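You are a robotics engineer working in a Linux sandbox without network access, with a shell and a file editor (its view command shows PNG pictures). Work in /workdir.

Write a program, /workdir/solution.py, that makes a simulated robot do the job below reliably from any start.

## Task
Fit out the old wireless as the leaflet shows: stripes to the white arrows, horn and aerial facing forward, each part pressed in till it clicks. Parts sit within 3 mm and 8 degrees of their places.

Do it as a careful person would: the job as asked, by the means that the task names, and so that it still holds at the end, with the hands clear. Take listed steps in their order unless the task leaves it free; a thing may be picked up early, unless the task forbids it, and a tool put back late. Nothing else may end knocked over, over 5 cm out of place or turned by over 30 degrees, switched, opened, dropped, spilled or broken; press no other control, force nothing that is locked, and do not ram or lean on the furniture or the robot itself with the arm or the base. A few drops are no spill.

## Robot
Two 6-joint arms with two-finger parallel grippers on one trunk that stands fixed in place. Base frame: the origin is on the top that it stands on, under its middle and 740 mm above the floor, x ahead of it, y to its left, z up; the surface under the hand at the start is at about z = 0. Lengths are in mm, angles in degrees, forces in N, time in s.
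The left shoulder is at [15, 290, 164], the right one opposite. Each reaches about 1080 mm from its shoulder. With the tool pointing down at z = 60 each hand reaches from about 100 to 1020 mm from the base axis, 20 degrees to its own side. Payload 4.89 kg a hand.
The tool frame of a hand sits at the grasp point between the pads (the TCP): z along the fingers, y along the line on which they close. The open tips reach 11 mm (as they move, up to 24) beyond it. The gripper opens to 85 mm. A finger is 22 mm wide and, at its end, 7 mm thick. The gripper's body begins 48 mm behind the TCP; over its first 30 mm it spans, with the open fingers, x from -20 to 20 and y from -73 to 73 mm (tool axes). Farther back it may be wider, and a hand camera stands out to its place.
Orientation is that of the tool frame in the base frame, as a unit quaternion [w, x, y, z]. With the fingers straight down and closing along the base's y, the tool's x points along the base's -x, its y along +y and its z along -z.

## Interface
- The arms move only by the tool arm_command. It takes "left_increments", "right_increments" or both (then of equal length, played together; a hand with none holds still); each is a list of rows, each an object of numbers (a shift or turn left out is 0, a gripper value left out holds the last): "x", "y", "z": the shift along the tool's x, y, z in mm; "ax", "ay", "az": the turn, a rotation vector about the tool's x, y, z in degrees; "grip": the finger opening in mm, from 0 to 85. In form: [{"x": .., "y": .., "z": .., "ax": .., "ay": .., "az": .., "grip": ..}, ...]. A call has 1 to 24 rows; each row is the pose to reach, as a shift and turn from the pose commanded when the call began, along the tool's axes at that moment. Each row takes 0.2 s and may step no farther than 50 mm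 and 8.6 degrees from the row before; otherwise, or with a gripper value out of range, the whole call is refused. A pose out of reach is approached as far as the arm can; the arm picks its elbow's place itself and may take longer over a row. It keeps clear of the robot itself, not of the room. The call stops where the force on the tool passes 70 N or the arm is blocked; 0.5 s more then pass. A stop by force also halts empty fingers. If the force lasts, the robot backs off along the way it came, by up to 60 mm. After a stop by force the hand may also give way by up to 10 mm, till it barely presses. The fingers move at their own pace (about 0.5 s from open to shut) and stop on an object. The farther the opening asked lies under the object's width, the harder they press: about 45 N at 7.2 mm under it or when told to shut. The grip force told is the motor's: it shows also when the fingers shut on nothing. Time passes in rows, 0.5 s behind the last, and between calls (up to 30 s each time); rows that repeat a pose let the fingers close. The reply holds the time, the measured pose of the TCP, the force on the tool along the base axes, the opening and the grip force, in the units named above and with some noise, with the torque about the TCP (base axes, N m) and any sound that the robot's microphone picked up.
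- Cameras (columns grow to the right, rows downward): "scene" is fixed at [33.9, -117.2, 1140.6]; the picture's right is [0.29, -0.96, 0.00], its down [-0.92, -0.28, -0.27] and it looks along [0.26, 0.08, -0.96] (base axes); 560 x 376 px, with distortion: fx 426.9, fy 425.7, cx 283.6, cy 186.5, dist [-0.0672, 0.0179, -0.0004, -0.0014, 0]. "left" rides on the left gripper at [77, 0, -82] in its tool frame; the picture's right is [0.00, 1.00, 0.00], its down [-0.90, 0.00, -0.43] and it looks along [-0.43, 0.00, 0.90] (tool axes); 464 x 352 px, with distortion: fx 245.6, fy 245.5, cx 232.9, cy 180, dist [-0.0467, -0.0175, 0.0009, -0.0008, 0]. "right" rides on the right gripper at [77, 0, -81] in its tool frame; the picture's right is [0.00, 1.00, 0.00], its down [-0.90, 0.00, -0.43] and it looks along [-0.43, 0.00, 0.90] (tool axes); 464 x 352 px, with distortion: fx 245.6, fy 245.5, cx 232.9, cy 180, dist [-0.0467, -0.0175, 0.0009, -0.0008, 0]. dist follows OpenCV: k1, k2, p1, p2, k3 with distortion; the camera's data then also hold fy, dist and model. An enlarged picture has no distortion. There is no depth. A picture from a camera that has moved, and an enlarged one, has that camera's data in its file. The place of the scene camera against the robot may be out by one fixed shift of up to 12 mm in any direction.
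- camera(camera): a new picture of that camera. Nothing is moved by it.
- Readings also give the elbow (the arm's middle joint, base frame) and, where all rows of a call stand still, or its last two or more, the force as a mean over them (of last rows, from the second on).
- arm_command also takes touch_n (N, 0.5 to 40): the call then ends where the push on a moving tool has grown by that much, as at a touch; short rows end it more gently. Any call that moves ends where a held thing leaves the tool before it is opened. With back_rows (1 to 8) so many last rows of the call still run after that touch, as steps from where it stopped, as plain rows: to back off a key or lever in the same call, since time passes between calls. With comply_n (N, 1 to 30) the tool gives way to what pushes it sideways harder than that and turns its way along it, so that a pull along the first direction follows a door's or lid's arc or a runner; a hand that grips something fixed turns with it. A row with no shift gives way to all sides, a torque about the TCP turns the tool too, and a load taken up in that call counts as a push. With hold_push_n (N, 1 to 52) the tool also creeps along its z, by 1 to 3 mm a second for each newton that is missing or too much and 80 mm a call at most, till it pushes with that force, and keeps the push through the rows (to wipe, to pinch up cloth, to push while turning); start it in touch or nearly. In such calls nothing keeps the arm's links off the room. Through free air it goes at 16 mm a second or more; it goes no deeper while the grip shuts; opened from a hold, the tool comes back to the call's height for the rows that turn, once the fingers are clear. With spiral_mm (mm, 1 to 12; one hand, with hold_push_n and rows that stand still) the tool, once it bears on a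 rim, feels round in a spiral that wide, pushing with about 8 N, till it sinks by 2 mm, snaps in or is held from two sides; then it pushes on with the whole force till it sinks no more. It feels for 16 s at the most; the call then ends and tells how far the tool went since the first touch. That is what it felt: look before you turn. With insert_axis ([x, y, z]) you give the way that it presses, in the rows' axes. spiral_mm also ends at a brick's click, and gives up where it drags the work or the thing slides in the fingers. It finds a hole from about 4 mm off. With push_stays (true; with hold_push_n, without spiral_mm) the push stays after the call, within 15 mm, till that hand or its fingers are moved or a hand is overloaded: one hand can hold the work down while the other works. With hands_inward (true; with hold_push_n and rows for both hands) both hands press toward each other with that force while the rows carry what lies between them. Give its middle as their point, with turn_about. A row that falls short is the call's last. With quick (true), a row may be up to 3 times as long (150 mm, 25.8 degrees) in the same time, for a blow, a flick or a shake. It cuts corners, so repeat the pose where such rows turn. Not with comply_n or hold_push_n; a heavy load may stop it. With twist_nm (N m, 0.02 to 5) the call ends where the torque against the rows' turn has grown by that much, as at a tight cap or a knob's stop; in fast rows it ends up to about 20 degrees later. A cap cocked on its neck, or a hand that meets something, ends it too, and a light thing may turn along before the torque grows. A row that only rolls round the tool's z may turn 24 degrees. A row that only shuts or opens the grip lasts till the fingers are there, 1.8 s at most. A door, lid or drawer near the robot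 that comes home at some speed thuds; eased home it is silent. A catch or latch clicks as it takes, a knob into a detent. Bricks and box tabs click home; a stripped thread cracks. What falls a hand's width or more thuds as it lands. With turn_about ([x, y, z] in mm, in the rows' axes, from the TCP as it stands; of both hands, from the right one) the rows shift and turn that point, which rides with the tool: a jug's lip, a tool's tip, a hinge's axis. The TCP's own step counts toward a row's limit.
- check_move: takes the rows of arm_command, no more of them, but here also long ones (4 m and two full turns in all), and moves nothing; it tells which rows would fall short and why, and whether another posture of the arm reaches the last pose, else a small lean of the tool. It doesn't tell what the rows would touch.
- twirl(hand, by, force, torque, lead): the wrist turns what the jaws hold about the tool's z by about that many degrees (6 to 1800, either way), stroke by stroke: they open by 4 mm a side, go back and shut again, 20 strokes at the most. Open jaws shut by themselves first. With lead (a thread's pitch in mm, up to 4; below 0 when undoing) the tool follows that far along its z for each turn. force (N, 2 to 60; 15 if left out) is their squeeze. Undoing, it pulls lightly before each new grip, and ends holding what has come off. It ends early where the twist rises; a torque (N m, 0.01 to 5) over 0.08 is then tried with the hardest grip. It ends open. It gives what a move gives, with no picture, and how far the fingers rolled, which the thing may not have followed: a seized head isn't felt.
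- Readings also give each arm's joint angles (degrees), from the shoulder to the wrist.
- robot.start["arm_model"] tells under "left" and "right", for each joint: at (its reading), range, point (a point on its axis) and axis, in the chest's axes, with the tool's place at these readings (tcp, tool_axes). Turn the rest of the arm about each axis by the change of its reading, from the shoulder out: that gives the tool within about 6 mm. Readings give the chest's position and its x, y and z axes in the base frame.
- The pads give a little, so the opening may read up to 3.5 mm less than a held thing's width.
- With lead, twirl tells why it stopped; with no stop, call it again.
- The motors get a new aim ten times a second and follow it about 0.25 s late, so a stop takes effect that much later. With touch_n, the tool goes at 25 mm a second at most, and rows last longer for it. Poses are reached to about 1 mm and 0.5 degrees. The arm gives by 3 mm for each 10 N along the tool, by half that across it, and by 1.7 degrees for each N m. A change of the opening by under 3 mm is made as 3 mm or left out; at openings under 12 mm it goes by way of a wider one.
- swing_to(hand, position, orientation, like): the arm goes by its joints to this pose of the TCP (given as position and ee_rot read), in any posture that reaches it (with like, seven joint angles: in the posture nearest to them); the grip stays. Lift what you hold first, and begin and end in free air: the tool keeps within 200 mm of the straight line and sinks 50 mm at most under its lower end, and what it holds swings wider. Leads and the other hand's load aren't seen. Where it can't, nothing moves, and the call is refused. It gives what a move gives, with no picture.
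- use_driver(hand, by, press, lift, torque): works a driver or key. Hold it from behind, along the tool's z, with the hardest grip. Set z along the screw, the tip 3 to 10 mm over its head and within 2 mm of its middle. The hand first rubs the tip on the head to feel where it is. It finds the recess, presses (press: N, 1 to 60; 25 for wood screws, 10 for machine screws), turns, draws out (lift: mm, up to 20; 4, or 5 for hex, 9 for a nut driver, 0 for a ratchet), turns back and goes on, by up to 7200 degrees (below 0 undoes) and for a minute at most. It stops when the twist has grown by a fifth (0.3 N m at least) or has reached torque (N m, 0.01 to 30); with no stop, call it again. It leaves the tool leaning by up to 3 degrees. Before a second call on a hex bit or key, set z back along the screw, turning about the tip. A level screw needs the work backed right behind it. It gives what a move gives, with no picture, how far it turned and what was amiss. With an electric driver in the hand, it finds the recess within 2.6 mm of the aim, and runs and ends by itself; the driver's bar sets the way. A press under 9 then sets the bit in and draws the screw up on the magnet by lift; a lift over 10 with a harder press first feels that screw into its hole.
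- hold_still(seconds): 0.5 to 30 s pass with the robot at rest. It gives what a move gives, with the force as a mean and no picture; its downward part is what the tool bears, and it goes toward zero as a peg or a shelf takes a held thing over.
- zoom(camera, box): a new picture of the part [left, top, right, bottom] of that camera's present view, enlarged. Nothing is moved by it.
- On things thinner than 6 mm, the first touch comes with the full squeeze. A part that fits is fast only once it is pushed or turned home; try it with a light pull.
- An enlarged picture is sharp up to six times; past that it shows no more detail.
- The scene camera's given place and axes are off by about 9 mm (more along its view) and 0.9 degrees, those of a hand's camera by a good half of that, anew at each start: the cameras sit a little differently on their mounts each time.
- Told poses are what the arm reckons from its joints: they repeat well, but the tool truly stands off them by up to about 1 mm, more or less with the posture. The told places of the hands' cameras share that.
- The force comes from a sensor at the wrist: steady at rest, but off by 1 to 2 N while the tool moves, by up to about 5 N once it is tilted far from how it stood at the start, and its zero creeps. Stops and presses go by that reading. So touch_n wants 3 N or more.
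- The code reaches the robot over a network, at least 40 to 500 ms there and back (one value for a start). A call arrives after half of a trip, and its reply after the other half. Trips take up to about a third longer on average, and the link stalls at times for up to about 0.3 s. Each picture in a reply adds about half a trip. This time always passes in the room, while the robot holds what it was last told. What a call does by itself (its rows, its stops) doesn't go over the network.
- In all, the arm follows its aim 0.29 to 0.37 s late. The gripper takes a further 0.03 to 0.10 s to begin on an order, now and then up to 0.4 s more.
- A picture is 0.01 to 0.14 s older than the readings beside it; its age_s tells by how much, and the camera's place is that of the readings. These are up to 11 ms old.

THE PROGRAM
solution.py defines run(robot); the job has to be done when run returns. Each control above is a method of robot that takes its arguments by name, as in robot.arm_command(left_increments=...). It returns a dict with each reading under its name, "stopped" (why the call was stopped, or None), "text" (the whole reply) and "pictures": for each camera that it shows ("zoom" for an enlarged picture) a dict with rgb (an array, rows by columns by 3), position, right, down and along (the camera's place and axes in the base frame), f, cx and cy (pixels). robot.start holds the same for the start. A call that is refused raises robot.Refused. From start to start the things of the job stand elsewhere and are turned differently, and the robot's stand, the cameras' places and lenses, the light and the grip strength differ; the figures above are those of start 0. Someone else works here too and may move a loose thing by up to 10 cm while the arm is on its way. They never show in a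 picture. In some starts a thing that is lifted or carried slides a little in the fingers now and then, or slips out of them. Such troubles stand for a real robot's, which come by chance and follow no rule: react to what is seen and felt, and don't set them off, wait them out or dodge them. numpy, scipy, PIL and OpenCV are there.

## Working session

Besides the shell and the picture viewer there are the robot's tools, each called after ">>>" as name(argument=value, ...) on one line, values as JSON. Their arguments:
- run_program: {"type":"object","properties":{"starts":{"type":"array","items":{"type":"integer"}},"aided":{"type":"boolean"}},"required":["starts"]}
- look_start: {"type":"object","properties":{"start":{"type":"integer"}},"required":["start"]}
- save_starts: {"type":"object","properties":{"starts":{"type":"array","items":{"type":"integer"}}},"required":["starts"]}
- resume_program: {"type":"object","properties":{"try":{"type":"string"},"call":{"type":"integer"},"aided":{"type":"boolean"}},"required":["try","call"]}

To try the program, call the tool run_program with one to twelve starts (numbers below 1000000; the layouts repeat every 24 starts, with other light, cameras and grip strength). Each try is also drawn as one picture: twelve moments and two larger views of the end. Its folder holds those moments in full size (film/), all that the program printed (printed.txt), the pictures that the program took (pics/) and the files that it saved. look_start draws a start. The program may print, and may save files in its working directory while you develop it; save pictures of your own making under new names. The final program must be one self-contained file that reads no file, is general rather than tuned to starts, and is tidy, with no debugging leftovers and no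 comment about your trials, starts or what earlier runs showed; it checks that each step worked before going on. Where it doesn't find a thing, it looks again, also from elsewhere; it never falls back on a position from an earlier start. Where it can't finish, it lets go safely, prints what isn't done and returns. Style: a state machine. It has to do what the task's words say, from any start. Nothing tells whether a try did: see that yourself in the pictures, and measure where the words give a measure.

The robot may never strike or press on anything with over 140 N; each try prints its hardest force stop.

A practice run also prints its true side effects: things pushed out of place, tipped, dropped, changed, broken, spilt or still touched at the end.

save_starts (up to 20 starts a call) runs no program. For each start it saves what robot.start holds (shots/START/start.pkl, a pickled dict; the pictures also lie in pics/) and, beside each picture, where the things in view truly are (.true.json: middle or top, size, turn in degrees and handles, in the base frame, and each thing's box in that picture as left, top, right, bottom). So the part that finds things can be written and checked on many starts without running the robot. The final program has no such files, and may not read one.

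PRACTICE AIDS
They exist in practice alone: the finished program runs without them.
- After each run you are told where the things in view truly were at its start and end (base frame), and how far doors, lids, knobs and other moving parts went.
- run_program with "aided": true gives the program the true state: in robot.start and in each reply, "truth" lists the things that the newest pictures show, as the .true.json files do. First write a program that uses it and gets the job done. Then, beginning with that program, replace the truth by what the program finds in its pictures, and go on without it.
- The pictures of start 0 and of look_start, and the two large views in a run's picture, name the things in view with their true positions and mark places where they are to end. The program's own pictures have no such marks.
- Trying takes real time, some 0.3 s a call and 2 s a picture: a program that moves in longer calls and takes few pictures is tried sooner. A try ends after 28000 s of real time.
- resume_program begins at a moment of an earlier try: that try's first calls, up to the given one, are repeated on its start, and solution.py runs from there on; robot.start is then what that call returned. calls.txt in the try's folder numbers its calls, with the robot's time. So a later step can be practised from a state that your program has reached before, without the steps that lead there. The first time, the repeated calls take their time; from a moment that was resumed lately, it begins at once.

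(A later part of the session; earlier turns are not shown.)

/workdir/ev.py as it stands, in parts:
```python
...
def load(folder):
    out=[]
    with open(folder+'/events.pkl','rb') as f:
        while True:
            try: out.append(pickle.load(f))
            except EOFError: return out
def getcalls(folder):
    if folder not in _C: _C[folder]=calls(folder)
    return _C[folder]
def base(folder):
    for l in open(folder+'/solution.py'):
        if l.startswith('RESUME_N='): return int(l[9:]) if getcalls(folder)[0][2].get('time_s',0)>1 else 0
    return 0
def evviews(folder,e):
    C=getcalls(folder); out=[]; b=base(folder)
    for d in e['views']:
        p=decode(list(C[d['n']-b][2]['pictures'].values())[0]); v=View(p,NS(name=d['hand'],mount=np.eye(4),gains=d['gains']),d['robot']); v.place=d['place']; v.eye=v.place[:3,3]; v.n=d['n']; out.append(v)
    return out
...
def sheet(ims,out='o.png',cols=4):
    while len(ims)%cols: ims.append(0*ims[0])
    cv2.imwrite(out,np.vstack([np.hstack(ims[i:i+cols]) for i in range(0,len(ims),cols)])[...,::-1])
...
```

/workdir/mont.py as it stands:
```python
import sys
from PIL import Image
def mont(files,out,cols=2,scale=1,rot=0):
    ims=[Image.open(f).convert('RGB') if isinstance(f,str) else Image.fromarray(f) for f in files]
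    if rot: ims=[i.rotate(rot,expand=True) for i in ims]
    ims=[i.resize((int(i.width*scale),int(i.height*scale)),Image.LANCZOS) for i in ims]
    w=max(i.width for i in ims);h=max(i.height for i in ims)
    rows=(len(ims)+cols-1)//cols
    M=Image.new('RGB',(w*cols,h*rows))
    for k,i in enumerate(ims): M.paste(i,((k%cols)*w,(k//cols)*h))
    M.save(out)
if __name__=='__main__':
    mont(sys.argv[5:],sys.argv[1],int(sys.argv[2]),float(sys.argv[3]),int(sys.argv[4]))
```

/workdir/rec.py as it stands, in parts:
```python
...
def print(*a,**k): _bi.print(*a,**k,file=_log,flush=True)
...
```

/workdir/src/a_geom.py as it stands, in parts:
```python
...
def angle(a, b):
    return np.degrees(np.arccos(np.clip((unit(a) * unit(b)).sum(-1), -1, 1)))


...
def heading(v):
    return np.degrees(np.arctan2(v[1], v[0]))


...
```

```bash
cd /workdir && cut -c1-150 runs/014_start3/log.txt | tail -12; echo; echo "=== 4"; cut -c1-150 runs/014_start4/log.txt | grep -v "heard\| set True\|RECOVER\|height\|last look\|find \|touch" | head -130
```

```text
[994 2216s] RECOVER 
[995 2218s] SCRUTINISE 
   [1000] track 2v q0.75  d[-0.1 -0.1  0.6] r[-0.2  0.1 -0.4] err[-2.8 -1.3  1.1] tilt 24/24 yaw 36/36
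[1000 2223s] CARRY left site 0 depth 9 cost 2.9 lean 53 open 37 w 33.9
   [1003] set True [0.6 0.1 0.8] -0.2
   [1005] set False [0. 0. 0.] 0.0
   [1009] track 2v q0.72  d[ 0.5 -1.3 -1. ] r[ 1.5 -0.1 -2.8] err[-3.6 -1.6  0.5] tilt 1/1 yaw 7/5
horn: the set is not to be seen
[1020 2257s] GIVE_UP 
[1030 2327s] FINISH 
[1034 2339s] REPORT 
Not fitted: horn, aerial

=== 4
[0 0s] FIND_SET 
[31 80s] SURVEY 
   [78] study horn q0.71 at [189. 342.  50.] err[ 1.3  0.3 -1.1] tilt 100/100 yaw -164/-164
   [83] study aerial q0.43 at [ 436. -239.  109.] err[ 0.   1.  -1.2] tilt 0/0 yaw 111/-70
   [89] study small knob q0.17 at [532. 536.  37.] err[143.9 639.7  26.2] tilt 56/0 yaw -35/-39
   [94] study small knob q0.08 at [237. 335.  30.] err[-150.9  439.3   19. ] tilt 24/0 yaw 125/-39
   [100] study small knob q0.03 at [504. 607.  63.] err[116.2 711.2  51.8] tilt 30/0 yaw 96/-39
   [104] study small knob q0.12 at [ 531. -168.   94.] err[143.4 -63.8  82.9] tilt 53/0 yaw -112/-39
   [109] study radio valve q0.65 at [575. 338.  14.] err[-0.2  0.1 -2.2] tilt 86/86 yaw -54/-47
   [131] study small knob q0.11 at [ 537. -327.   68.] err[ 148.6 -223.1   56.6] tilt 53/0 yaw -36/-39
   [136] study small knob q0.21 at [553. 667.  28.] err[164.9 771.5  17.3] tilt 36/0 yaw 28/-39
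   [141] study small knob q0.03 at [517. 596.  72.] err[128.8 700.   61.3] tilt 15/0 yaw 68/-39
   [147] study small knob q0.07 at [249. 335.  20.] err[-139.   438.6    8.7] tilt 45/0 yaw -46/-39
[147 390s] EXAMINE radio valve
   [152] study radio valve q0.68 at [301. 426.  25.] err[ 0.6  1.2 -1.7] tilt 87/86 yaw -151/-53
   [159] stripe 0.13 views 5 elev -86
[159 423s] PICK right site 2 depth 16 cost 3.8 lean 3 open 39 w 85.0
radio valve: the fingers did not get hold of it
[170 455s] REVIEW 
   [184] study radio valve q0.67 at [260. 458.  27.] err[-0.1 -0.5 -1.1] tilt 85/86 yaw 160/21
[184 490s] EXAMINE radio valve
   [190] study radio valve q0.61 at [574. 339.  14.] err[-0.6  1.  -2.4] tilt 86/86 yaw -52/-47
   [192] stripe 1.08 views 3 elev 11
[192 511s] PICK right site 2 depth 17 cost 3.4 lean 4 open 39 w 39.3
   [200] track 1v q0.33 s0.00 d[-0.2  0.   0.4] r[-0.4 -0.5 -0. ] err[-0.7  1.7 -1.7] tilt 87/86 yaw -39/-47
[200 533s] SCRUTINISE 
   [205] track 2v q0.56 s0.00 d[ 0.9 -0.2 -1.3] r[ 0.2  1.2 -0.2] err[ 0.1  0.1 -0.9] tilt 144/144 yaw 20/21
[205 543s] HAND_OVER left site 0 depth 5 cost 0.3 lean 0 open 46 w 25.5
   [210] track 2v q0.45 s0.00 d[-0.2 -0.3  0.6] r[ 0.9 -0.3 -0.3] err[-0.2 -0.1 -0.8] tilt 48/48 yaw 10/10
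   [216] track 1v q0.50 s0.91 d[-0.  -0.5  0. ] r[ 0.1  0.  -1.3] err[0.2 0.7 0.3] tilt 47/48 yaw 9/10
[216 570s] CARRY left site 0 depth 5 cost 0.2 lean 0 open 40 w 34.3
   [228] track 2v q0.55 s1.14 d[-0.  -0.2 -0.3] r[-0.6 -0.1  1. ] err[ 0.5  0.4 -0.3] tilt 1/0 yaw 167/167
[228 595s] PRESS 
   [238] check q0.41 d[-0.7  0.1  0.7] r[-0.2 -0.8  0. ] err[-0.7  1.2 -0.6] tilt 0/1 yaw 166/166
[238 620s] EXAMINE radio valve
   [243] study radio valve q0.71 at [261. 458.  27.] err[ 0.5 -0.4 -1. ] tilt 86/86 yaw 162/21
   [252] stripe 0.12 views 5 elev -85
[252 656s] PICK right site 2 depth 16 cost 3.8 lean 11 open 39 w 34.8
   [264] track 1v q0.43 s0.00 d[ 0.1 -0.1  0.9] r[-0.   0.1 -0. ] err[-0.7 -0.5 -1.2] tilt 85/86 yaw 22/20
[264 693s] SCRUTINISE 
   [271] track 2v q0.53 s0.00 d[ 0.3  0.6 -0.4] r[-0.2  1.  -0.1] err[ 0.5  0.5 -0.6] tilt 30/29 yaw -52/-80
   [273] stripe 1.08 views 3 elev 7
[273 712s] HAND_OVER left site 0 depth 10 cost 0.6 lean 0 open 46 w 25.5
   [279] track 2v q0.49 s0.00 d[-0.1 -0.5  0.2] r[ 1.3 -0.4 -0.2] err[-0.8  0.7 -0.3] tilt 45/45 yaw -114/-114
   [285] track 1v q0.44 s0.00 d[-0.2 -0.1 -0.2] r[0.4 0.1 0. ] err[-0.5  0.7 -0.3] tilt 45/45 yaw -114/-114
[285 743s] CARRY left site 0 depth 10 cost 0.4 lean 0 open 40 w 34.3
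   [293] track 2v q0.51 s1.04 d[ 0.2 -0.2 -0.5] r[-0.9 -0.6 -1. ] err[-0.   0.8 -0.5] tilt 1/1 yaw 165/166
[293 754s] PRESS 
     [296] stop:  it sank and bears again, or is held from two sides [[0.0, 0.0, 0.4]]
   [299] check q0.37 d[0.1 0.1 0.3] r[-0.2  0.   0. ] err[-0.1  0.6 -0.6] tilt 0/0 yaw 166/167
[299 769s] EXAMINE radio valve
   [303] study radio valve q0.66 at [302. 425.  26.] err[ 0.5  0.  -1.6] tilt 85/86 yaw 156/-55
   [309] stripe 1.00 views 5 elev 7
[309 796s] PICK right site 2 depth 19 cost 4.3 lean 20 open 39 w 34.8
   [318] track 1v q0.33 s0.00 d[-0.5 -0.1  0.4] r[-0.2 -1.2 -0. ] err[-0.5  1.  -1.3] tilt 86/86 yaw -50/-55
[318 822s] HAND_OVER left site 0 depth 5 cost 0.5 lean 0 open 46 w 25.5
   [324] track 2v q0.52 s0.00 d[ 0.1  0.  -0. ] r[-0.2  0.2 -0.1] err[ 0.7  0.6 -0.8] tilt 76/76 yaw -121/-122
   [330] track 1v q0.41 s0.00 d[-0.2  0.3 -0.4] r[ 0.3  0.1 -0. ] err[ 0.7  0.4 -0.2] tilt 76/76 yaw -121/-122
[330 848s] CARRY left site 0 depth 6 cost 0.8 lean 0 open 40 w 34.3
   [339] track 2v q0.50 s0.00 d[ 0.1 -0.4 -1.3] r[-0.8  0.6 -0.3] err[-0.1 -0.3 -0.1] tilt 1/1 yaw 166/166
   [343] track 3v q0.53 s0.99 d[ 0.1  0.3 -0.2] r[-0.  -0.1  0.4] err[-0.3 -0.3 -0.3] tilt 1/1 yaw 166/166
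[343 874s] PRESS 
   [350] check q0.42 d[-0.5  0.1  0.2] r[-0.4 -0.7  0. ] err[-0.7  1.  -0.7] tilt 0/1 yaw 166/166
[350 891s] EXAMINE output valve
   [355] study output valve q0.79 at [446. 462.  27.] err[ 0.2 -0.1 -0.5] tilt 85/85 yaw -30/57
   [355] stripe 0.73 views 2 elev 9
[355 914s] PICK left site 2 depth 16 cost 4.2 lean 5 open 39 w 40.0
   [363] track 1v q0.70 s0.00 d[-0.1 -0.   0.2] r[ 0.3 -0.7  0. ] err[-0.1  0.5 -0.9] tilt 86/85 yaw 60/58
[363 934s] HAND_OVER right site 0 depth 10 cost 0.5 lean 7 open 46 w 25.5
   [368] track 2v q0.76 s0.00 d[ 0.8 -0.2  0.3] r[-0.1  0.7  0.4] err[ 0.4 -0.5 -0.3] tilt 41/42 yaw 42/41
   [374] track 1v q0.63 s0.00 d[ 0.1  0.4 -0.3] r[ 0.3 -0.2 -0. ] err[-1.   0.1  1. ] tilt 41/42 yaw 42/41
[374 959s] CARRY right site 0 depth 10 cost 0.6 lean 7 open 40 w 34.3
   [384] track 2v q0.75 s1.09 d[-1.2 -0.  -0. ] r[-0.6  0.2 -0.2] err[-0.3 -0.1 -0. ] tilt 1/0 yaw 166/166
[384 982s] PRESS 
   [391] check q0.42 d[ 0.3 -0.9  1.1] r[ 1.2  0.8 -0. ] err[-0.8 -0.8 -0.2] tilt 0/1 yaw 166/167
[391 997s] EXAMINE red coil
   [397] study red coil q0.79 at [ 446. -127.   20.] err[0.8 0.5 0.1] tilt 91/91 yaw 79/79
[397 1014s] PICK left site 1 depth 17 cost 4.9 lean 1 open 61 w 34.8
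   [408] track 1v q0.66  d[ 0.  -1.9  0.4] r[-0.5 -0.2  0.7] err[ 0.5 -0.3 -0.8] tilt 90/91 yaw 79/79
[408 1044s] HAND_OVER right site 0 depth 10 cost 0.9 lean 15 open 26 w 45.5
   [414] track 2v q0.67  d[ 0.1 -0.8  0. ] r[-1.8 -0.2 -0.6] err[ 1.7 -0.6 -1.5] tilt 59/62 yaw 47/48
   [421] track 1v q0.66  d[-1.2  1.1  0.2] r[ 2.3 -0.1 -1. ] err[ 1.  -1.8  1.1] tilt 62/61 yaw 46/48
[421 1072s] CARRY right site 0 depth 10 cost 0.9 lean 15 open 20 w 14.8
   [431] track 2v q0.63  d[ 0.7 -0.2 -1.9] r[-0.9  0.9  0.3] err[-0.7  0.2  1. ] tilt 1/1 yaw -14/-13
[431 1091s] PRESS 
   [438] check q0.35 d[-0.4  0.8  1.7] r[2.2 0.1 1.7] err[-0.8  0.  -0. ] tilt 0/0 yaw -14/-13
[438 1106s] EXAMINE yellow coil
   [442] study yellow coil q0.71 at [ 337. -315.   55.] err[-0.2  0.9  0.3] tilt 1/0 yaw -90/-90
[442 1117s] PICK left site 0 depth 10 cost 0.5 lean 1 open 28 w 57.7
   [453] track 1v q0.52  d[ 0.4 -0.9 -0.7] r[-1.  -1.5 -0.2] err[-1.4  0.8  0.8] tilt 3/0 yaw -90/-89
[453 1144s] CARRY left site 0 depth 11 cost 0.6 lean 2 open 20 w 14.8
   [463] track 2v q0.61  d[ 0.1  0.5 -0.6] r[ 0.6  2.1 -0.6] err[-0.1 -0.7 -0.2] tilt 2/2 yaw -14/-13
[463 1161s] PRESS 
     [466] stop:  it sank and bears again, or is held from two sides [[-0.2, -0.1, -0.1]]
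   [469] check q0.40 d[-1.  -1.1  1.7] r[-1.2  0.6  0.6] err[ 0.4  0.2 -0.3] tilt 0/0 yaw -14/-12
[469 1176s] EXAMINE green coil
   [473] study green coil q0.74 at [ 335. -165.   60.] err[-0.6  0.8  1.6] tilt 1/0 yaw -89/-90
[473 1188s] PICK right site 0 depth 10 cost 0.6 lean 1 open 28 w 20.8
   [482] track 1v q0.55  d[0.2 1.3 0.3] r[ 1.8 -0.9 -0.5] err[0.4 1.2 1.1] tilt 1/0 yaw -90/-89
[482 1213s] CARRY right site 0 depth 10 cost 0.5 lean 2 open 20 w 14.8
   [492] track 2v q0.67  d[ 0.8 -1.  -1.3] r[-2.1  0.4  0.1] err[-0.3  0.   0.3] tilt 2/2 yaw -14/-13
[492 1234s] PRESS 
   [500] check q0.34 d[-1.  -2.6  1.8] r[-2.1 -0.2 -1.1] err[ 0.4  1.8 -0.3] tilt 0/0 yaw -14/-13
[500 1266s] EXAMINE large knob
   [506] study large knob q0.58 at [ 188. -325.   20.] err[-0.4  0.9  0. ] tilt 26/27 yaw -80/-80
[506 1282s] PICK left site 0 depth 20 cost 4.3 lean 4 open 49 w 19.5
large knob: there is no free way
[510 1292s] EXAMINE small knob
   [516] study small knob q0.64 at [ 262. -292.   23.] err[-0.7 -0.3 -0.2] tilt 1/0 yaw -65/-66
[516 1305s] PICK left site 0 depth 17 cost 1.9 lean 1 open 39 w 48.9
   [527] track 1v q0.40  d[ 0.2 -0.3 -0.3] r[ 0.1 -0.   0.1] err[ 0.   0.2 -0.6] tilt 0/0 yaw -65/-65
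[527 1332s] CARRY left site 0 depth 17 cost 0.6 lean 0 open 31 w 26.0
   [536] track 2v q0.55  d[-0.8 -0.2  0.4] r[-0.5  0.4 -1. ] err[ 1.   0.8 -0.3] tilt 1/0 yaw 165/166
[536 1347s] PRESS 
     [540] stop:  it sank and bears again, or is held from two sides [[-0.1, 0.0, 1.8]]
   [545] check q0.60 d[ 0.3 -0.4  0.3] r[-0.2  0.1  6.1] err[0.2 0.4 0.5] tilt 0/0 yaw 167/174
[545 1372s] EXAMINE large knob
   [550] study large knob q0.67 at [ 187. -325.   20.] err[-0.7  1.   0.2] tilt 27/27 yaw -80/-80
[550 1384s] PICK left site 0 depth 17 cost 4.7 lean 19 open 49 w 31.2
large knob: it is no longer where it was
[556 1401s] SEEK small knob
[615 1520s] EXAMINE small knob
   [619] study small knob q0.70 at [ 389. -104.   11.] err[ 0.6 -0.3 -0.2] tilt 1/0 yaw -39/-39
[619 1541s] PICK right site 0 depth 17 cost 2.5 lean 7 open 39 w 20.0
   [630] track 1v q0.51  d[-0.1  0.5  0.5] r[0.2 0.8 0.2] err[-0.7  1.1  1. ] tilt 1/0 yaw -38/-38
[630 1567s] CARRY right site 0 depth 16 cost 1.1 lean 7 open 31 w 26.0
   [642] track 2v q0.55  d[ 0.3 -0.8 -0.3] r[-1.2 -0.4  0.1] err[-0.3 -0.2  0. ] tilt 1/1 yaw 166/166
[642 1591s] PRESS 
   [650] check q0.57 d[-0.2  0.4  0.1] r[-0.1 -0.1  0. ] err[-0.2  0.2  0.6] tilt 0/0 yaw 166/167
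[650 1609s] EXAMINE large knob
```

```bash
cd /workdir && export OMP_NUM_THREADS=1 && cat > cl.py <<'EOF'
# list calls a..b of a run: python cl.py 014_start4 536 546
from dev import *
import ev
def lst(f,a,b,kind=None):
    C=ev.getcalls(f); B=ev.base(f)
    for k in range(a,b+1):
        n,kw,r=C[k-B]
        if n in('zoom','camera'):
            T=[t for t in r.get('truth',[]) if kind and kind in t['name'] and 'centre' in t]
            print(k,n,kw['camera'],[(np.round(t['centre']).tolist(),round(t['yaw']),t['tilt']) for t in T] if kind else ''); continue
        hs=[h for h in('left','right') if h+'_increments' in kw]
        for h in hs:
            rows=kw[h+'_increments']; o={k_:v for k_,v in kw.items() if 'incr' not in k_ and k_!='insert_axis'}; w,x,y,z=r[h+'_ee_rot']; R=Rotation.from_quat([x,y,z,w]).as_matrix()
            print(k,h[0],len(rows),rows[0] if 'grip' in rows[0] else '',o,f"t{r['time_s']:.0f}",r[h+'_position'],f"yaw{heading(R[:,1]):.1f} lean{angle(-R[:,2],Z):.1f}",'F',r[h+'_wrist_force'],'w',r[h+'_width'],r[h+'_finger_force'],(r['stopped'] or '')[:90],[l for l in r['text'].split('\n') if l.startswith('heard')] or '')
        if not hs: print(k,n,f"t{r['time_s']:.0f}",[l for l in r['text'].split('\n') if l.startswith('heard')] or '')
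if __name__=='__main__': lst('runs/'+sys.argv[1],int(sys.argv[2]),int(sys.argv[3]),*sys.argv[4:])
EOF
python cl.py 014_start4 535 545 "small knob"; echo; python cl.py 014_start3 570 577 "small knob"; echo;  python cl.py 014_start3 1020 1034
```

```text
535 zoom right [([388.0, -104.0, 11.0], -39, 0), ([379.0, 117.0, 108.0], 166, 0)]
536 camera right [([388.0, -104.0, 11.0], -39, 0), ([379.0, 117.0, 108.0], 166, 0)]
537 r 18  {} t1353 [168.7, -180.3, 485.4] yaw-115.4 lean0.2 F [0.9, 0.0, -0.2] w 20.0 0.1  
538 l 3  {'touch_n': 8} t1355 [378.6, 116.3, 118.8] yaw-20.6 lean0.7 F [-0.2, -0.3, -0.3] w 26.0 58.0  
539 l 7  {'touch_n': 5} t1357 [378.6, 116.6, 114.1] yaw-20.6 lean0.7 F [-0.1, 0.9, -1.1] w 26.0 57.9 stopped in row 4 (left hand): the force on the tool changed by as much as was asked; the c 
540 l 3  {'hold_push_n': 25.0, 'spiral_mm': 4.0} t1363 [378.3, 116.9, 103.7] yaw-20.6 lean0.3 F [-0.1, 0.0, 1.8] w 26.0 58.2 stopped in row 3 (left hand): it sank and bears again, or is held from two sides; the comm 
541 l 8  {'hold_push_n': 52.0} t1365 [378.3, 116.7, 99.7] yaw-20.9 lean0.3 F [-11.9, 7.1, 51.7] w 25.2 57.3  ['heard: snap']
542 l 1 {'grip': 30.92} {} t1368 [378.3, 116.7, 99.7] yaw-20.9 lean0.3 F [-0.2, 0.5, 0.1] w 31.2 0.1  
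543 l 11  {'touch_n': 20} t1371 [378.1, 117.0, 135.4] yaw-20.9 lean0.3 F [0.0, -0.1, -0.9] w 31.2 0.1  
544 hold_still t1372 
545 zoom left [([388.0, -104.0, 11.0], -39, 0), ([379.0, 117.0, 83.0], 174, 0)]

570 camera right [([209.0, -15.0, 107.0], 10, 0), ([433.0, -147.0, 18.0], 6, 35)]
571 r 22  {} t1282 [168.5, -179.6, 485.3] yaw-115.1 lean0.2 F [-0.2, 0.1, -0.4] w 19.9 0.0  
572 l 3  {'touch_n': 8} t1284 [208.6, -17.6, 121.2] yaw156.8 lean1.5 F [-0.1, -1.1, 0.3] w 26.1 58.6  
573 l 7  {'touch_n': 5} t1286 [209.4, -17.3, 104.9] yaw156.8 lean1.5 F [0.4, -0.8, 1.2] w 26.1 58.9 stopped in row 7 (left hand): the force on the tool changed by as much as was asked; the c 
574 l 8  {'hold_push_n': 52.0} t1288 [209.1, -17.9, 99.6] yaw157.2 lean1.3 F [-11.9, 10.7, 50.7] w 26.1 59.0  ['heard: snap']
575 l 1 {'grip': 30.92} {} t1291 [209.1, -17.9, 99.6] yaw157.2 lean1.2 F [-0.3, -0.3, 0.0] w 30.4 0.1  
576 l 11  {'touch_n': 20} t1292 [209.4, -18.4, 97.6] yaw156.9 lean1.5 F [1.4, -1.5, -0.4] w 30.8 0.8 stopped in row 2 (left hand): the force on the tool changed by as much as was asked; the c 
577 zoom left [([209.0, -17.0, 83.0], 11, 0), ([433.0, -147.0, 18.0], 6, 35)]

1020 camera right 
1021 r 13  {} t2261 [169.6, -180.4, 487.2] yaw5.1 lean0.0 F [0.1, -0.7, 0.0] w 30.0 0.0  
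1022 hold_still t2262 
1023 r 3  {} t2284 [168.6, -180.3, 486.2] yaw5.1 lean0.0 F [0.2, -0.7, 0.6] w 30.0 0.0  
1024 l 24  {} t2313 [410.4, -162.1, 287.8] yaw126.2 lean47.2 F [2.2, 1.2, -0.9] w 33.1 58.6  
1025 l 23  {} t2319 [213.2, -530.9, 87.4] yaw150.1 lean35.1 F [1.9, 1.3, -2.0] w 33.1 58.8  
1026 hold_still t2320 
1027 l 15  {'touch_n': 4} t2322 [212.6, -530.6, 77.8] yaw150.1 lean34.8 F [2.2, 1.2, -2.3] w 33.1 59.0  
1028 hold_still t2323 
1029 l 1 {'grip': 45.1} {} t2324 [212.8, -530.6, 77.9] yaw150.1 lean34.8 F [1.8, 1.1, -0.7] w 45.6 0.1  
1030 l 11  {'touch_n': 20} t2327 [212.7, -530.5, 132.6] yaw150.1 lean34.8 F [2.2, 1.2, -0.7] w 45.6 0.1  
1031 l 24  {} t2333 [448.3, -26.4, 544.2] yaw169.0 lean11.2 F [1.5, 0.6, 0.1] w 45.6 0.0  
1032 l 13  {} t2336 [158.2, 187.2, 653.6] yaw174.7 lean0.2 F [0.7, 0.5, 0.3] w 45.6 0.1  
1033 hold_still t2337 
1034 r 3  {} t2339 [169.4, -179.4, 486.2] yaw5.1 lean0.5 F [0.3, -0.8, 0.7] w 30.0 0.1  
```

View /workdir/runs/014_start3/film.png

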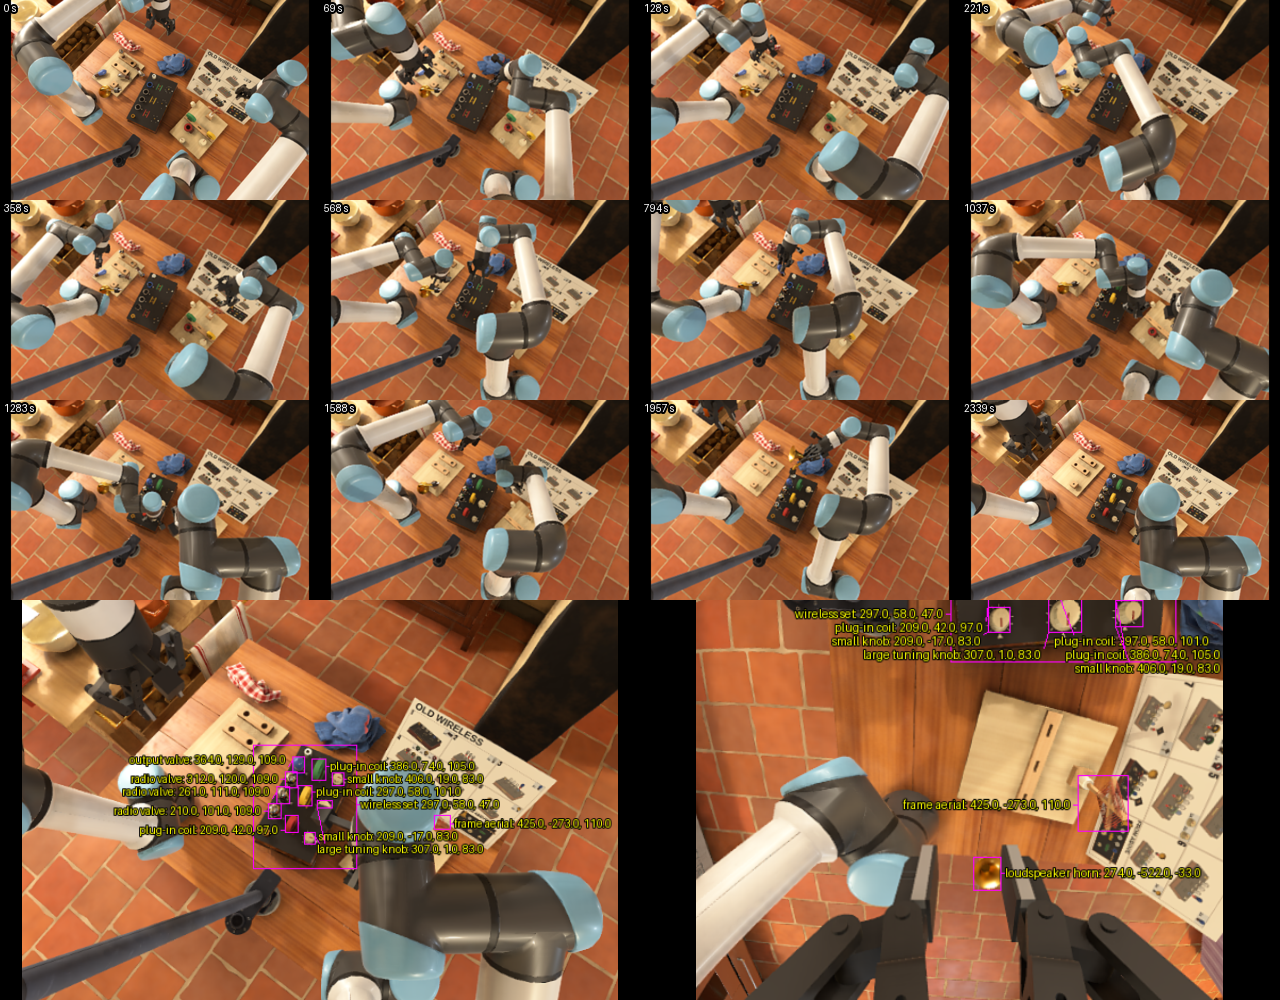

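```bash
cd /workdir && export OMP_NUM_THREADS=1 && cat > t34.py <<'EOF'
from dev import *
import ev
for s in (1,3,4,5):
    C=ev.getcalls(f'runs/014_start{s}')
    for k,(n,kw,r) in enumerate(C):
        if n=='arm_command' and any('grip' in rows[0] for key,rows in kw.items() if 'incr' in key) and 'hold_push_n' in C[k-1][1]:
            h=[h for h in('left','right') if h+'_increments' in kw][0]; z=lambda j:C[j][2][h+'_position'][2]
            j=k+1
            while C[j+1][0]=='hold_still': j+=1
            rows=C[k+1][1][h+'_increments']; w,x,y,z_=r[h+'_ee_rot']; R=Rotation.from_quat([x,y,z_,w]).as_matrix(); want=R@[rows[-1][a] for a in 'xyz']; got=np.array(C[j][2][h+'_position'])-r[h+'_position']
            print(s,k,'spiral' if 'spiral_mm' in C[k-1][1] else 'push  ',f"z {z(k-2):.1f} {z(k-1):.1f} {z(k):.1f}",'F',C[k-2][2][h+'_wrist_force'][2],C[k-1][2][h+'_wrist_force'],r[h+'_wrist_force'][2],'w',C[k-2][2][h+'_width'],C[k-1][2][h+'_width'],'short',(want-got).round(1),'STOP' if C[k+1][2]['stopped'] else '')
EOF
python t34.py; python - <<'EOF'
import sys; sys.path.insert(0,'/workdir')
import ev
C=ev.getcalls('/workdir/runs/014_start3')
for k in (574,576): print('\n'.join(l for l in C[k][2]['text'].split('\n') if not l.startswith(('right','chest','truth')))[:900]); print()
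EOF
```

```text
1 132 push   z 141.2 134.5 134.4 F -2.5 [-8.0, 7.0, 50.3] 0.4 w 34.0 34.0 short [ 0.3  0.2 20.6] 
1 177 push   z 143.3 134.7 134.6 F -2.4 [-7.4, 3.6, 47.3] -0.1 w 34.3 34.3 short [ 1.4  0.8 21. ] 
1 214 push   z 141.7 134.7 134.7 F -3.4 [-9.2, -6.6, 50.7] -0.4 w 34.0 34.0 short [-0.1  0.5 21.5] 
1 258 push   z 148.7 141.1 141.1 F 1.9 [-8.7, 9.7, 51.5] 0.6 w 34.3 34.3 short [-1.  -0.5 22.4] 
1 305 spiral z 147.3 136.4 136.4 F -0.8 [11.4, -1.0, -2.9] -0.1 w 14.8 15.1 short [ 4.1  0.2 -0.9] 
1 337 push   z 146.1 144.7 144.6 F 3.5 [-7.3, 10.1, 51.5] 0.5 w 14.8 14.8 short [ 0.  -0.2 22.3] 
1 395 spiral z 138.6 125.9 125.9 F 0.1 [-1.7, 0.8, 0.9] -0.7 w 14.8 14.8 short [-0.2 -0.8 -0.2] 
1 434 push   z 103.7 99.6 99.5 F 2.7 [-7.3, 12.2, 52.6] 0.6 w 36.0 36.0 short [-8.4  0.6 55. ] STOP
1 471 push   z 104.0 101.1 101.0 F 0.2 [-8.3, -13.0, 52.0] -0.7 w 26.0 26.0 short [-5.8  2.4 58.2] STOP
1 505 push   z 103.3 100.0 100.0 F 2.3 [-6.5, 12.6, 50.4] 0.5 w 26.0 26.0 short [-1.2  0.9 59.1] STOP
3 222 push   z 141.8 135.3 135.3 F -1.5 [-8.2, 7.2, 52.1] 0.4 w 34.3 34.3 short [-0.3 -0.2 18.5] 
3 279 push   z 140.9 134.5 134.5 F -3.0 [-8.2, -7.2, 50.9] -0.5 w 34.3 34.3 short [-0.   0.6 22.6] 
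3 317 push   z 144.1 134.8 134.8 F -0.2 [-12.1, 5.6, 51.4] -0.2 w 34.3 34.3 short [-0.1 -0.3 18.4] 
3 355 push   z 149.0 141.8 141.8 F 0.7 [-9.1, -4.4, 49.6] -0.4 w 34.3 34.3 short [ 0.8 -0.1 17.4] 
3 406 push   z 138.2 136.9 136.8 F 7.1 [-2.7, 5.6, 51.3] 0.0 w 14.8 14.8 short [ 1.9 -0.3 20.4] 
3 438 spiral z 157.8 145.7 145.7 F 0.5 [0.1, -1.4, 1.3] 0.5 w 14.8 14.8 short [ 0.4 -0.4  0.4] 
3 504 push   z 129.1 127.2 127.2 F 0.3 [-3.0, -11.1, 51.1] -0.3 w 14.8 14.8 short [-2.1 -0.4 20.2] 
3 546 spiral z 114.7 102.9 102.9 F -0.4 [0.2, 0.1, 1.6] 0.4 w 35.1 35.1 short [-0.1  0.1  0.1] 
3 575 push   z 104.9 99.6 99.6 F 1.2 [-11.9, 10.7, 50.7] 0.0 w 26.1 26.1 short [-0.6 -0.6 57. ] STOP
3 744 push   z 104.9 100.0 99.9 F 1.9 [-10.9, -9.8, 51.6] 0.5 w 25.7 25.7 short [-0.3 -0.6 59.2] STOP
4 235 push   z 141.9 135.1 135.1 F -3.1 [-7.8, 7.0, 50.6] -0.1 w 34.3 34.3 short [ 1.1 -0.5 21.1] 
4 297 spiral z 150.5 140.5 140.5 F -0.8 [0.0, 0.0, 0.4] -0.7 w 34.3 34.3 short [-0.2  0.5  0.3] 
4 347 push   z 142.8 136.0 136.0 F -3.2 [-7.1, 7.3, 50.3] -0.4 w 34.3 34.3 short [-0.2 -0.6 20. ] 
4 388 push   z 147.8 140.7 140.7 F 1.7 [-2.6, -11.2, 51.2] 0.7 w 34.3 34.3 short [ 0.2  0.6 19.9] 
4 435 push   z 129.5 128.3 128.3 F 0.5 [-10.5, -10.2, 51.0] 0.1 w 14.8 14.8 short [-0.5 -1.1 20.4] 
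4 467 spiral z 148.8 137.1 137.1 F 0.1 [-0.2, -0.1, -0.1] -1.0 w 14.8 14.8 short [-0.   0.1 -0. ] 
4 497 push   z 144.9 143.7 143.6 F 7.4 [7.8, -14.1, 50.5] 0.4 w 14.8 14.8 short [ 3.9 -0.4 20.8] 
4 542 push   z 103.7 99.7 99.7 F 1.8 [-11.9, 7.1, 51.7] 0.1 w 26.0 25.2 short [ 0.3  0.  19.3] 
4 648 push   z 103.7 99.2 99.1 F 0.9 [-4.7, -14.9, 51.4] 0.0 w 26.0 26.0 short [-2.2  6.8 57.6] STOP
4 692 push   z 104.5 98.8 98.8 F 0.6 [-11.9, 7.3, 51.7] 0.4 w 35.9 35.9 short [-0.7  0.5 55.7] STOP
5 179 push   z 142.7 133.4 133.4 F -2.4 [-5.3, 5.2, 44.5] 0.1 w 34.4 34.4 short [ 0.3 -1.1 20.4] 
5 248 push   z 142.7 134.8 134.7 F 2.1 [-11.5, -6.9, 51.8] 0.1 w 34.4 34.4 short [ 0.4  0.1 19.3] 
5 287 push   z 150.3 143.0 143.0 F -3.3 [-5.3, 7.6, 52.0] 0.0 w 34.4 34.4 short [-0.3  2.4 19.5] 
5 329 push   z 142.9 136.2 136.2 F -2.5 [-5.8, 8.3, 51.4] 0.7 w 34.4 34.4 short [ 0.4 -0.8 20.1] 
5 385 spiral z 139.7 128.6 128.6 F -0.7 [2.7, -5.0, 0.0] 0.6 w 14.8 15.2 short [ 3.  -1.4 -0.4] 
5 418 push   z 137.9 136.9 136.8 F 6.7 [-10.2, 0.3, 50.1] 0.4 w 14.8 14.8 short [-1.5 -1.4 21.2] 
5 449 push   z 146.4 145.0 145.0 F 1.7 [-10.1, 9.4, 51.7] 1.4 w 14.8 14.8 short [-0.5 -1.  19.2] 
5 485 spiral z 114.7 103.1 103.8 F 1.4 [0.5, -0.3, 0.4] 0.9 w 36.0 36.0 short [-0.3  0.2 -0. ] 
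5 516 push   z 104.3 100.1 100.0 F 1.5 [-12.8, -7.1, 50.7] 1.1 w 26.0 26.0 short [-0.2 -0.1 18.4] 
5 552 push   z 103.8 99.9 99.9 F 1.5 [-10.6, 8.6, 53.8] 0.8 w 25.6 25.6 short [-1.1 -0.3 59.3] STOP
time_s: 1288.5
left_position: [209.1, -17.9, 99.6]
left_ee_rot: [0.007, -0.553, 0.833, 0.009]
left_wrist_force: [-11.9, 10.7, 50.7]
left_mean force: [-8.07, 7.66, 37.95]
left_torque: [0.24, -0.04, 0.21]
left_width: 26.1
left_finger_force: 59.0
left_joint angles: [54.8, 5.6, 0.0, 122.9, 127.5, 90.9, 121.9]
left_elbow: [77.9, 381.8, 587.1]
left joints allow a turn about the tool's z of: [290.0, -50.0]
heard: snap
hardest press of base, trunk or arm so far: 60 N

time_s: 1292.2
left_position: [209.4, -18.4, 97.6]
left_ee_rot: [0.007, -0.551, 0.834, 0.011]
left_wrist_force: [1.4, -1.5, -0.4]
left_torque: [0.07, -0.04, -0.01]
left_width: 30.8
left_finger_force: 0.8
left_joint angles: [54.8, 5.9, 0.0, 122.8, 127.5, 90.8, 121.7]
left_elbow: [79.0, 380.0, 587.0]
left joints allow a turn about the tool's z of: [290.0, -50.0]
hardest press of base, trunk or arm so far: 60 N
stopped in row 2 (left hand): the force on the tool changed by as much as was asked; the commanded pose now lies on the row's line, as far along as the tool got
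```

```bash
cd /workdir && export OMP_NUM_THREADS=1 && cat > t35.py <<'EOF'
from dev import *
import ev
for f in sys.argv[1:]:
    C=ev.getcalls('runs/'+f); last=None; seen=None
    for k,(n,kw,r) in enumerate(C):
        if 'left_position' in r and n not in('zoom','camera'): last=r
        if n in('zoom','camera') and last:
            for h in('left','right'):
                if last[h+'_finger_force']>20:
                    for t in r.get('truth',[]):
                        if 'knob' in t['name'] and np.linalg.norm(np.array(t['centre'])-last[h+'_position'])<30 and t['tilt']<8:
                            w,x,y,z=last[h+'_ee_rot']; R=Rotation.from_quat([x,y,z,w]).as_matrix(); o=(t['name'][:5],round((heading(R[:,1])-t['yaw'])%180),last[h+'_width'])
                            if o!=seen: print(f,k,*o)
                            seen=o
EOF
python t35.py 014_start1 014_start3 014_start4 014_start5; python - <<'EOF'
import sys; sys.path.insert(0,'/workdir')
from ev import *
ims=[]
for e in load('runs/014_start4'):
    if 'knob' in e['part'] and e['n'] in (516,536,545,650): 
        for v in evviews('runs/014_start4',e)[:2]: ims.append(cv2.resize(v.rgb[26:326,82:382],(400,400),interpolation=cv2.INTER_CUBIC))
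sheet(ims[:6],'o.png',3)
EOF
```

```text
014_start1 416 large 3 36.0
014_start1 420 large 2 36.0
014_start1 455 small 151 26.0
014_start1 459 small 150 26.0
014_start1 466 small 151 26.0
014_start1 493 small 152 26.0
014_start3 532 large 3 35.9
014_start3 534 large 10 35.5
014_start3 560 small 146 26.1
014_start3 731 small 162 25.7
014_start4 527 small 172 26.0
014_start4 630 small 35 26.0
014_start4 635 small 36 26.0
014_start4 677 large 177 35.9
014_start4 679 large 178 35.9
014_start5 468 large 30 36.0
014_start5 473 large 29 36.0
014_start5 501 small 148 26.0
014_start5 504 small 149 26.0
014_start5 534 small 10 25.6
014_start5 538 small 11 25.6
```

View /workdir/o.png

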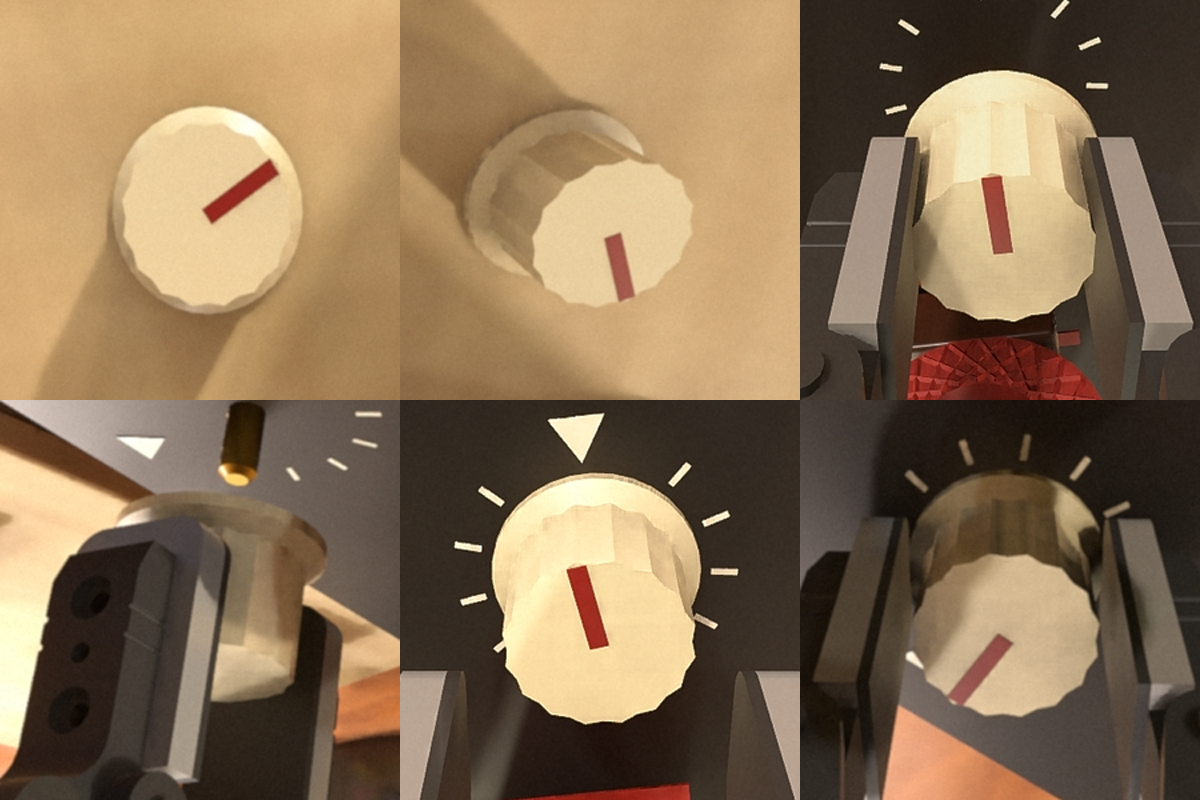

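```bash
cd /workdir && export OMP_NUM_THREADS=1; python cl.py 014_start4 159 170 "radio valve" | cut -c1-220; grep -n -A3 "PICK right site 2 depth 16 cost 3.8 lean 3" runs/014_start4/log.txt | head -8; python cl.py 014_start4 550 556 "large" | cut -c1-200; sed -n '/^\[650/,/^\[69/p' runs/014_start4/log.txt | cut -c1-150; grep -h -B6 "^[a-z].*: " runs/014_start1/log.txt runs/014_start5/log.txt runs/014_start3/log.txt | grep -v horn | cut -c1-140 | grep -B5 "^[ryo].*: " | head -50
```

```text
159 zoom left [([575.0, 338.0, 16.0], -47, 86), ([261.0, 456.0, 28.0], 19, 86), ([300.0, 425.0, 27.0], -52, 86)]
160 r 1 {'grip': 39.0} {} t431 [498.0, -263.8, 160.8] yaw110.0 lean0.2 F [0.2, -0.3, 0.3] w 39.3 0.1  
161 l 16  {} t436 [261.3, 247.3, 485.1] yaw37.3 lean0.4 F [0.5, -0.4, -0.8] w 85.3 0.1  
162 hold_still t437 
163 r 24  {} t443 [294.5, 394.9, 101.2] yaw151.5 lean3.0 F [0.2, 0.0, -0.1] w 39.3 0.1  
164 r 2  {} t444 [286.9, 400.8, 96.2] yaw152.4 lean3.1 F [0.4, 0.0, 0.0] w 39.3 0.0  
165 hold_still t446 
166 zoom right [([575.0, 338.0, 16.0], -47, 86), ([261.0, 456.0, 28.0], 19, 86), ([300.0, 425.0, 27.0], -52, 86)]
167 r 4  {'touch_n': 8} t448 [286.9, 401.6, 82.4] yaw152.9 lean4.8 F [0.5, -0.1, 0.0] w 39.3 0.1  
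168 r 10  {'touch_n': 7} t450 [287.9, 403.1, 64.3] yaw152.9 lean4.8 F [0.2, 0.0, -0.6] w 39.3 0.0 stopped in row 7 (right hand): the force on the tool changed by as much as was asked; the  
169 r 11  {'touch_n': 20} t454 [285.3, 399.4, 119.9] yaw152.9 lean4.8 F [0.3, 0.2, -0.8] w 39.3 0.0  
170 hold_still t455 
30:[159 423s] PICK right site 2 depth 16 cost 3.8 lean 3 open 39 w 85.0
31-   [166] last look d[ 0.6  0.6 -0.2] r[-1.6  0.2 -0. ] err[-0.   1.2 -1.2] tilt 85/86 yaw 153/-52
32-     [168] stop:  touch [[0.2, 0.0, -0.6]]
33-radio valve: the fingers did not get hold of it
550 zoom right [([188.0, -326.0, 20.0], -80, 27)]
551 l 1 {'grip': 48.64} {} t1388 [378.1, 116.9, 135.4] yaw-20.6 lean0.3 F [-0.1, -0.2, -0.6] w 49.1 0.1  
552 r 14  {} t1392 [169.6, -180.0, 486.5] yaw32.8 lean0.4 F [0.2, -0.5, -0.3] w 20.0 0.1  
553 hold_still t1393 
554 l 22  {} t1399 [167.1, -311.5, 90.4] yaw-48.2 lean19.1 F [0.7, 0.1, -1.0] w 49.1 0.1  
555 zoom left [([120.0, -252.0, 11.0], -83, 0)]
556 hold_still t1401 
[650 1609s] EXAMINE large knob
   [655] study large knob q0.01 at [ 189. -323.   22.] err[ 68.6 -71.5  10.8] tilt 34/0 yaw -81/-83
[655 1623s] SEEK large knob
   [661] find large knob [ 121. -252.   14.]
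[661 1634s] EXAMINE large knob
   [665] study large knob q0.61 at [ 121. -252.   12.] err[ 0.6 -0.1  0.6] tilt 0/0 yaw -84/-83
[665 1646s] PICK left site 0 depth 17 cost 1.8 lean 0 open 49 w 49.1
   [672] last look d[ 0.3 -0.1 -0.3] r[ 0.2 -0.1  0.3] err[ 0.5 -0.3  0.3] tilt 0/0 yaw -83/-83
   [677] track 1v q0.49  d[ 0.3 -0.1 -0.5] r[-0.3  0.1  0.2] err[-0.1 -0.6 -0.2] tilt 0/0 yaw -83/-83
[677 1683s] CARRY left site 0 depth 18 cost 0.7 lean 0 open 41 w 35.9
   [679] set True [-0.4 -0.3 -0.2] 0.01
   [681] set True [-0.2 -0.2 -0. ] 0.01
   [687] track 2v q0.57  d[-0.4 -0.9  0.4] r[-0.5 -0.1 -0.3] err[0.  1.1 0.1] tilt 1/0 yaw 166/166
[687 1703s] PRESS 
     [689] stop:  touch [[0.2, 0.5, 0.4]]
   [689] height 12.0 off [ 0.1 -0.2] w 35.9
   [689] height 12.0 off [ 0.1 -0.2] w 35.9
     [690] stop:  it sank and bears again, or is held from two sides [[0.7, -1.1, 0.6]]
     [690] the left tool went since the first touch: [0.4, 0.6, -10.8]
   [690] height 1.1 off [-0.1 -0.5] w 35.9
     [691] heard: snap
     [693] stop:  touch [[-0.5, 0.1, 2.5]]
   [694] check q0.68 d[ 0.2 -0.3 -0.1] r[-0.2 -0.   0.3] err[0.7 0.1 0.4] tilt 0/0 yaw 166/167
[694 1718s] EXAMINE horn
[268 619s] PICK left site 2 depth 20 cost 5.2 lean 1 open 45 w 40.0
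   [272] last look d[ 0.4 -0.   0.2] r[-0.4 -0.1  0.3] err[-0.3 -1.4 -0.4] tilt 89/91 yaw -25/-25
   [277] track 1v q0.65  d[-0.3  0.2  0.3] r[-0.  -0.6  0.2] err[-0.6 -0.8  0.1] tilt 89/91 yaw -26/-26
[277 642s] HAND_OVER right site 0 depth 10 cost 0.9 lean 23 open 26 w 32.0
     [279] stop:  the held thing left the tool [[0.4, 0.7, -0.6]]
red coil: it has slipped in the fingers
--
[182 432s] EXAMINE radio valve
   [188] study radio valve q0.69 at [355. 363.  26.] err[-0.2 -0.  -0.8] tilt 85/86 yaw -94/128
   [196] stripe 1.01 views 5 elev -11
[196 467s] PUSH 
   [200] last look d[0.  0.4 0.3] r[ 0.6 -0.7 -0. ] err[ 0.2 -0.4 -0.7] tilt 86/86 yaw 124/128
radio valve: it had to be pushed clear first
--
   [337] study red coil q0.76 at [ 281. -271.   20.] err[ 1.8 -0.8 -0.2] tilt 89/91 yaw 77/77
[337 769s] PICK left site 1 depth 19 cost 6.5 lean 8 open 61 w 40.0
   [343] last look d[ 0.2  0.1 -0.1] r[-0.2  0.  -0.4] err[ 1.7 -0.5 -0.1] tilt 89/91 yaw 77/77
   [348] track 1v q0.70  d[0.2 0.3 0.5] r[ 0.2 -0.1 -0.3] err[1.8 0.5 0.3] tilt 89/91 yaw 77/77
[348 796s] HAND_OVER right site 0 depth 10 cost 1.1 lean 15 open 26 w 45.6
red coil: there is no free way
--
   [358] check q0.69 d[ 0.3  0.3 -0.3] r[-0.   0.4 -0. ] err[-0.8 -0.   0.1] tilt 0/1 yaw 10/9
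[358 823s] EXAMINE red coil
   [363] study red coil q0.76 at [ 289. -212.   20.] err[0.7 2.5 0.5] tilt 89/91 yaw 170/170
[363 834s] PUSH 
   [366] last look d[-0.2 -0.6 -0.1] r[-0.1  0.1 -0.1] err[ 0.9  2.4 -0.1] tilt 89/91 yaw 170/170
red coil: it had to be pushed clear first
--
   [440] check q0.40 d[-0.9 -0.6  1.5] r[-0.5 -0.3  0.1] err[0.7 1.6 0.1] tilt 0/0 yaw 10/11
[440 999s] EXAMINE red coil
   [445] study red coil q0.74 at [ 285. -229.   20.] err[-0.2  1.  -0. ] tilt 89/91 yaw 169/169
[445 1012s] PUSH 
   [450] last look d[-0.7  0.   1.1] r[-0.   0.3 -1. ] err[ 0.7  2.  -0. ] tilt 89/91 yaw 170/169
red coil: it had to be pushed clear first
```

```bash
cd /workdir && export OMP_NUM_THREADS=1 && cat > mv.py <<'EOF'
# moves of things that are far from both hands: python mv.py 014_start4
from dev import *
import ev
def moves(f):
    C=ev.getcalls(f); B=ev.base(f); known=[]; last=C[0][2]
    for k,(n,kw,r) in enumerate(C):
        if 'left_position' in r and n not in('zoom','camera'): last=r
        for t in r.get('truth',[]):
            if 'centre' not in t: continue
            c=np.array(t['centre']); 
            if any(last[h+'_finger_force']>20 and np.linalg.norm(c-last[h+'_position'])<110 for h in('left','right')) and c[2]>60: continue
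            same=[o for o in known if o[0]==t['name'] and np.linalg.norm(o[1]-c)<3]
            if same: same[0][2]=k+B; continue
            if c[2]>80 and 'aerial' not in t['name'] and k>5: known.append([t['name'],c,k+B]); continue
            prev=[o for o in known if o[0]==t['name'] and np.linalg.norm(o[1]-c)<125 and not any(u['name']==t['name'] and np.linalg.norm(o[1]-u['centre'])<3 for u in r['truth'] if 'centre' in u)]
            if prev:
                o=min(prev,key=lambda o:np.linalg.norm(o[1]-c)); print(f.split('/')[-1],t['name'],o[1].round(),'->',c.round(),'between',o[2],k+B)
            known.append([t['name'],c,k+B])
if __name__=='__main__':
    for f in sys.argv[1:]: moves('runs/'+f)
EOF
python mv.py 014_start{0,1,2,3,4,5}
```

```text
014_start0 radio valve [232. 433.  27.] -> [290. 345.  33.] between 173 177
014_start0 output valve [302. 401.  27.] -> [295. 410.  28.] between 176 177
014_start1 plug-in coil [ 251. -370.   20.] -> [ 276. -300.   20.] between 275 279
014_start1 blue t-shirt [602.  -5.  32.] -> [596. -10.  27.] between 752 753
014_start1 blue t-shirt [596. -10.  27.] -> [597. -11.  18.] between 753 754
014_start1 blue t-shirt [597. -11.  18.] -> [598. -12.  21.] between 754 755
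014_start3 loudspeaker horn [198. 329.  51.] -> [214. 357.  54.] between 328 329
014_start3 plug-in coil [ 288. -215.   20.] -> [ 285. -230.   20.] between 367 368
014_start3 plug-in coil [ 285. -230.   20.] -> [ 281. -247.   20.] between 451 452
014_start3 large tuning knob [ 267. -319.   23.] -> [ 210. -314.   23.] between 471 472
014_start3 loudspeaker horn [ 247. -514.    3.] -> [ 274. -522.  -33.] between 1029 1030
014_start4 loudspeaker horn [188. 342.  51.] -> [194. 367.  51.] between 154 155
014_start4 radio valve [228. 446.  27.] -> [261. 456.  28.] between 155 156
014_start4 loudspeaker horn [194. 367.  51.] -> [182. 428.  49.] between 155 156
014_start4 large tuning knob [ 188. -326.   20.] -> [ 149. -287.   11.] between 553 554
014_start4 large tuning knob [ 149. -287.   11.] -> [ 120. -252.   11.] between 554 555
014_start4 loudspeaker horn [ 211. -494.   41.] -> [ 208. -487.   39.] between 788 789
014_start4 blue t-shirt [602.  96.  32.] -> [607. 101.  27.] between 929 930
014_start4 blue t-shirt [607. 101.  27.] -> [608. 102.  18.] between 931 932
014_start4 blue t-shirt [608. 102.  18.] -> [609.  99.  19.] between 932 933
014_start5 radio valve [254. 339.  27.] -> [279. 345.  27.] between 150 202
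014_start5 blue t-shirt [602.  -4.  32.] -> [601.  -3.  24.] between 797 798
014_start5 loudspeaker horn [496.  33.  32.] -> [496.  29.  24.] between 798 799
```

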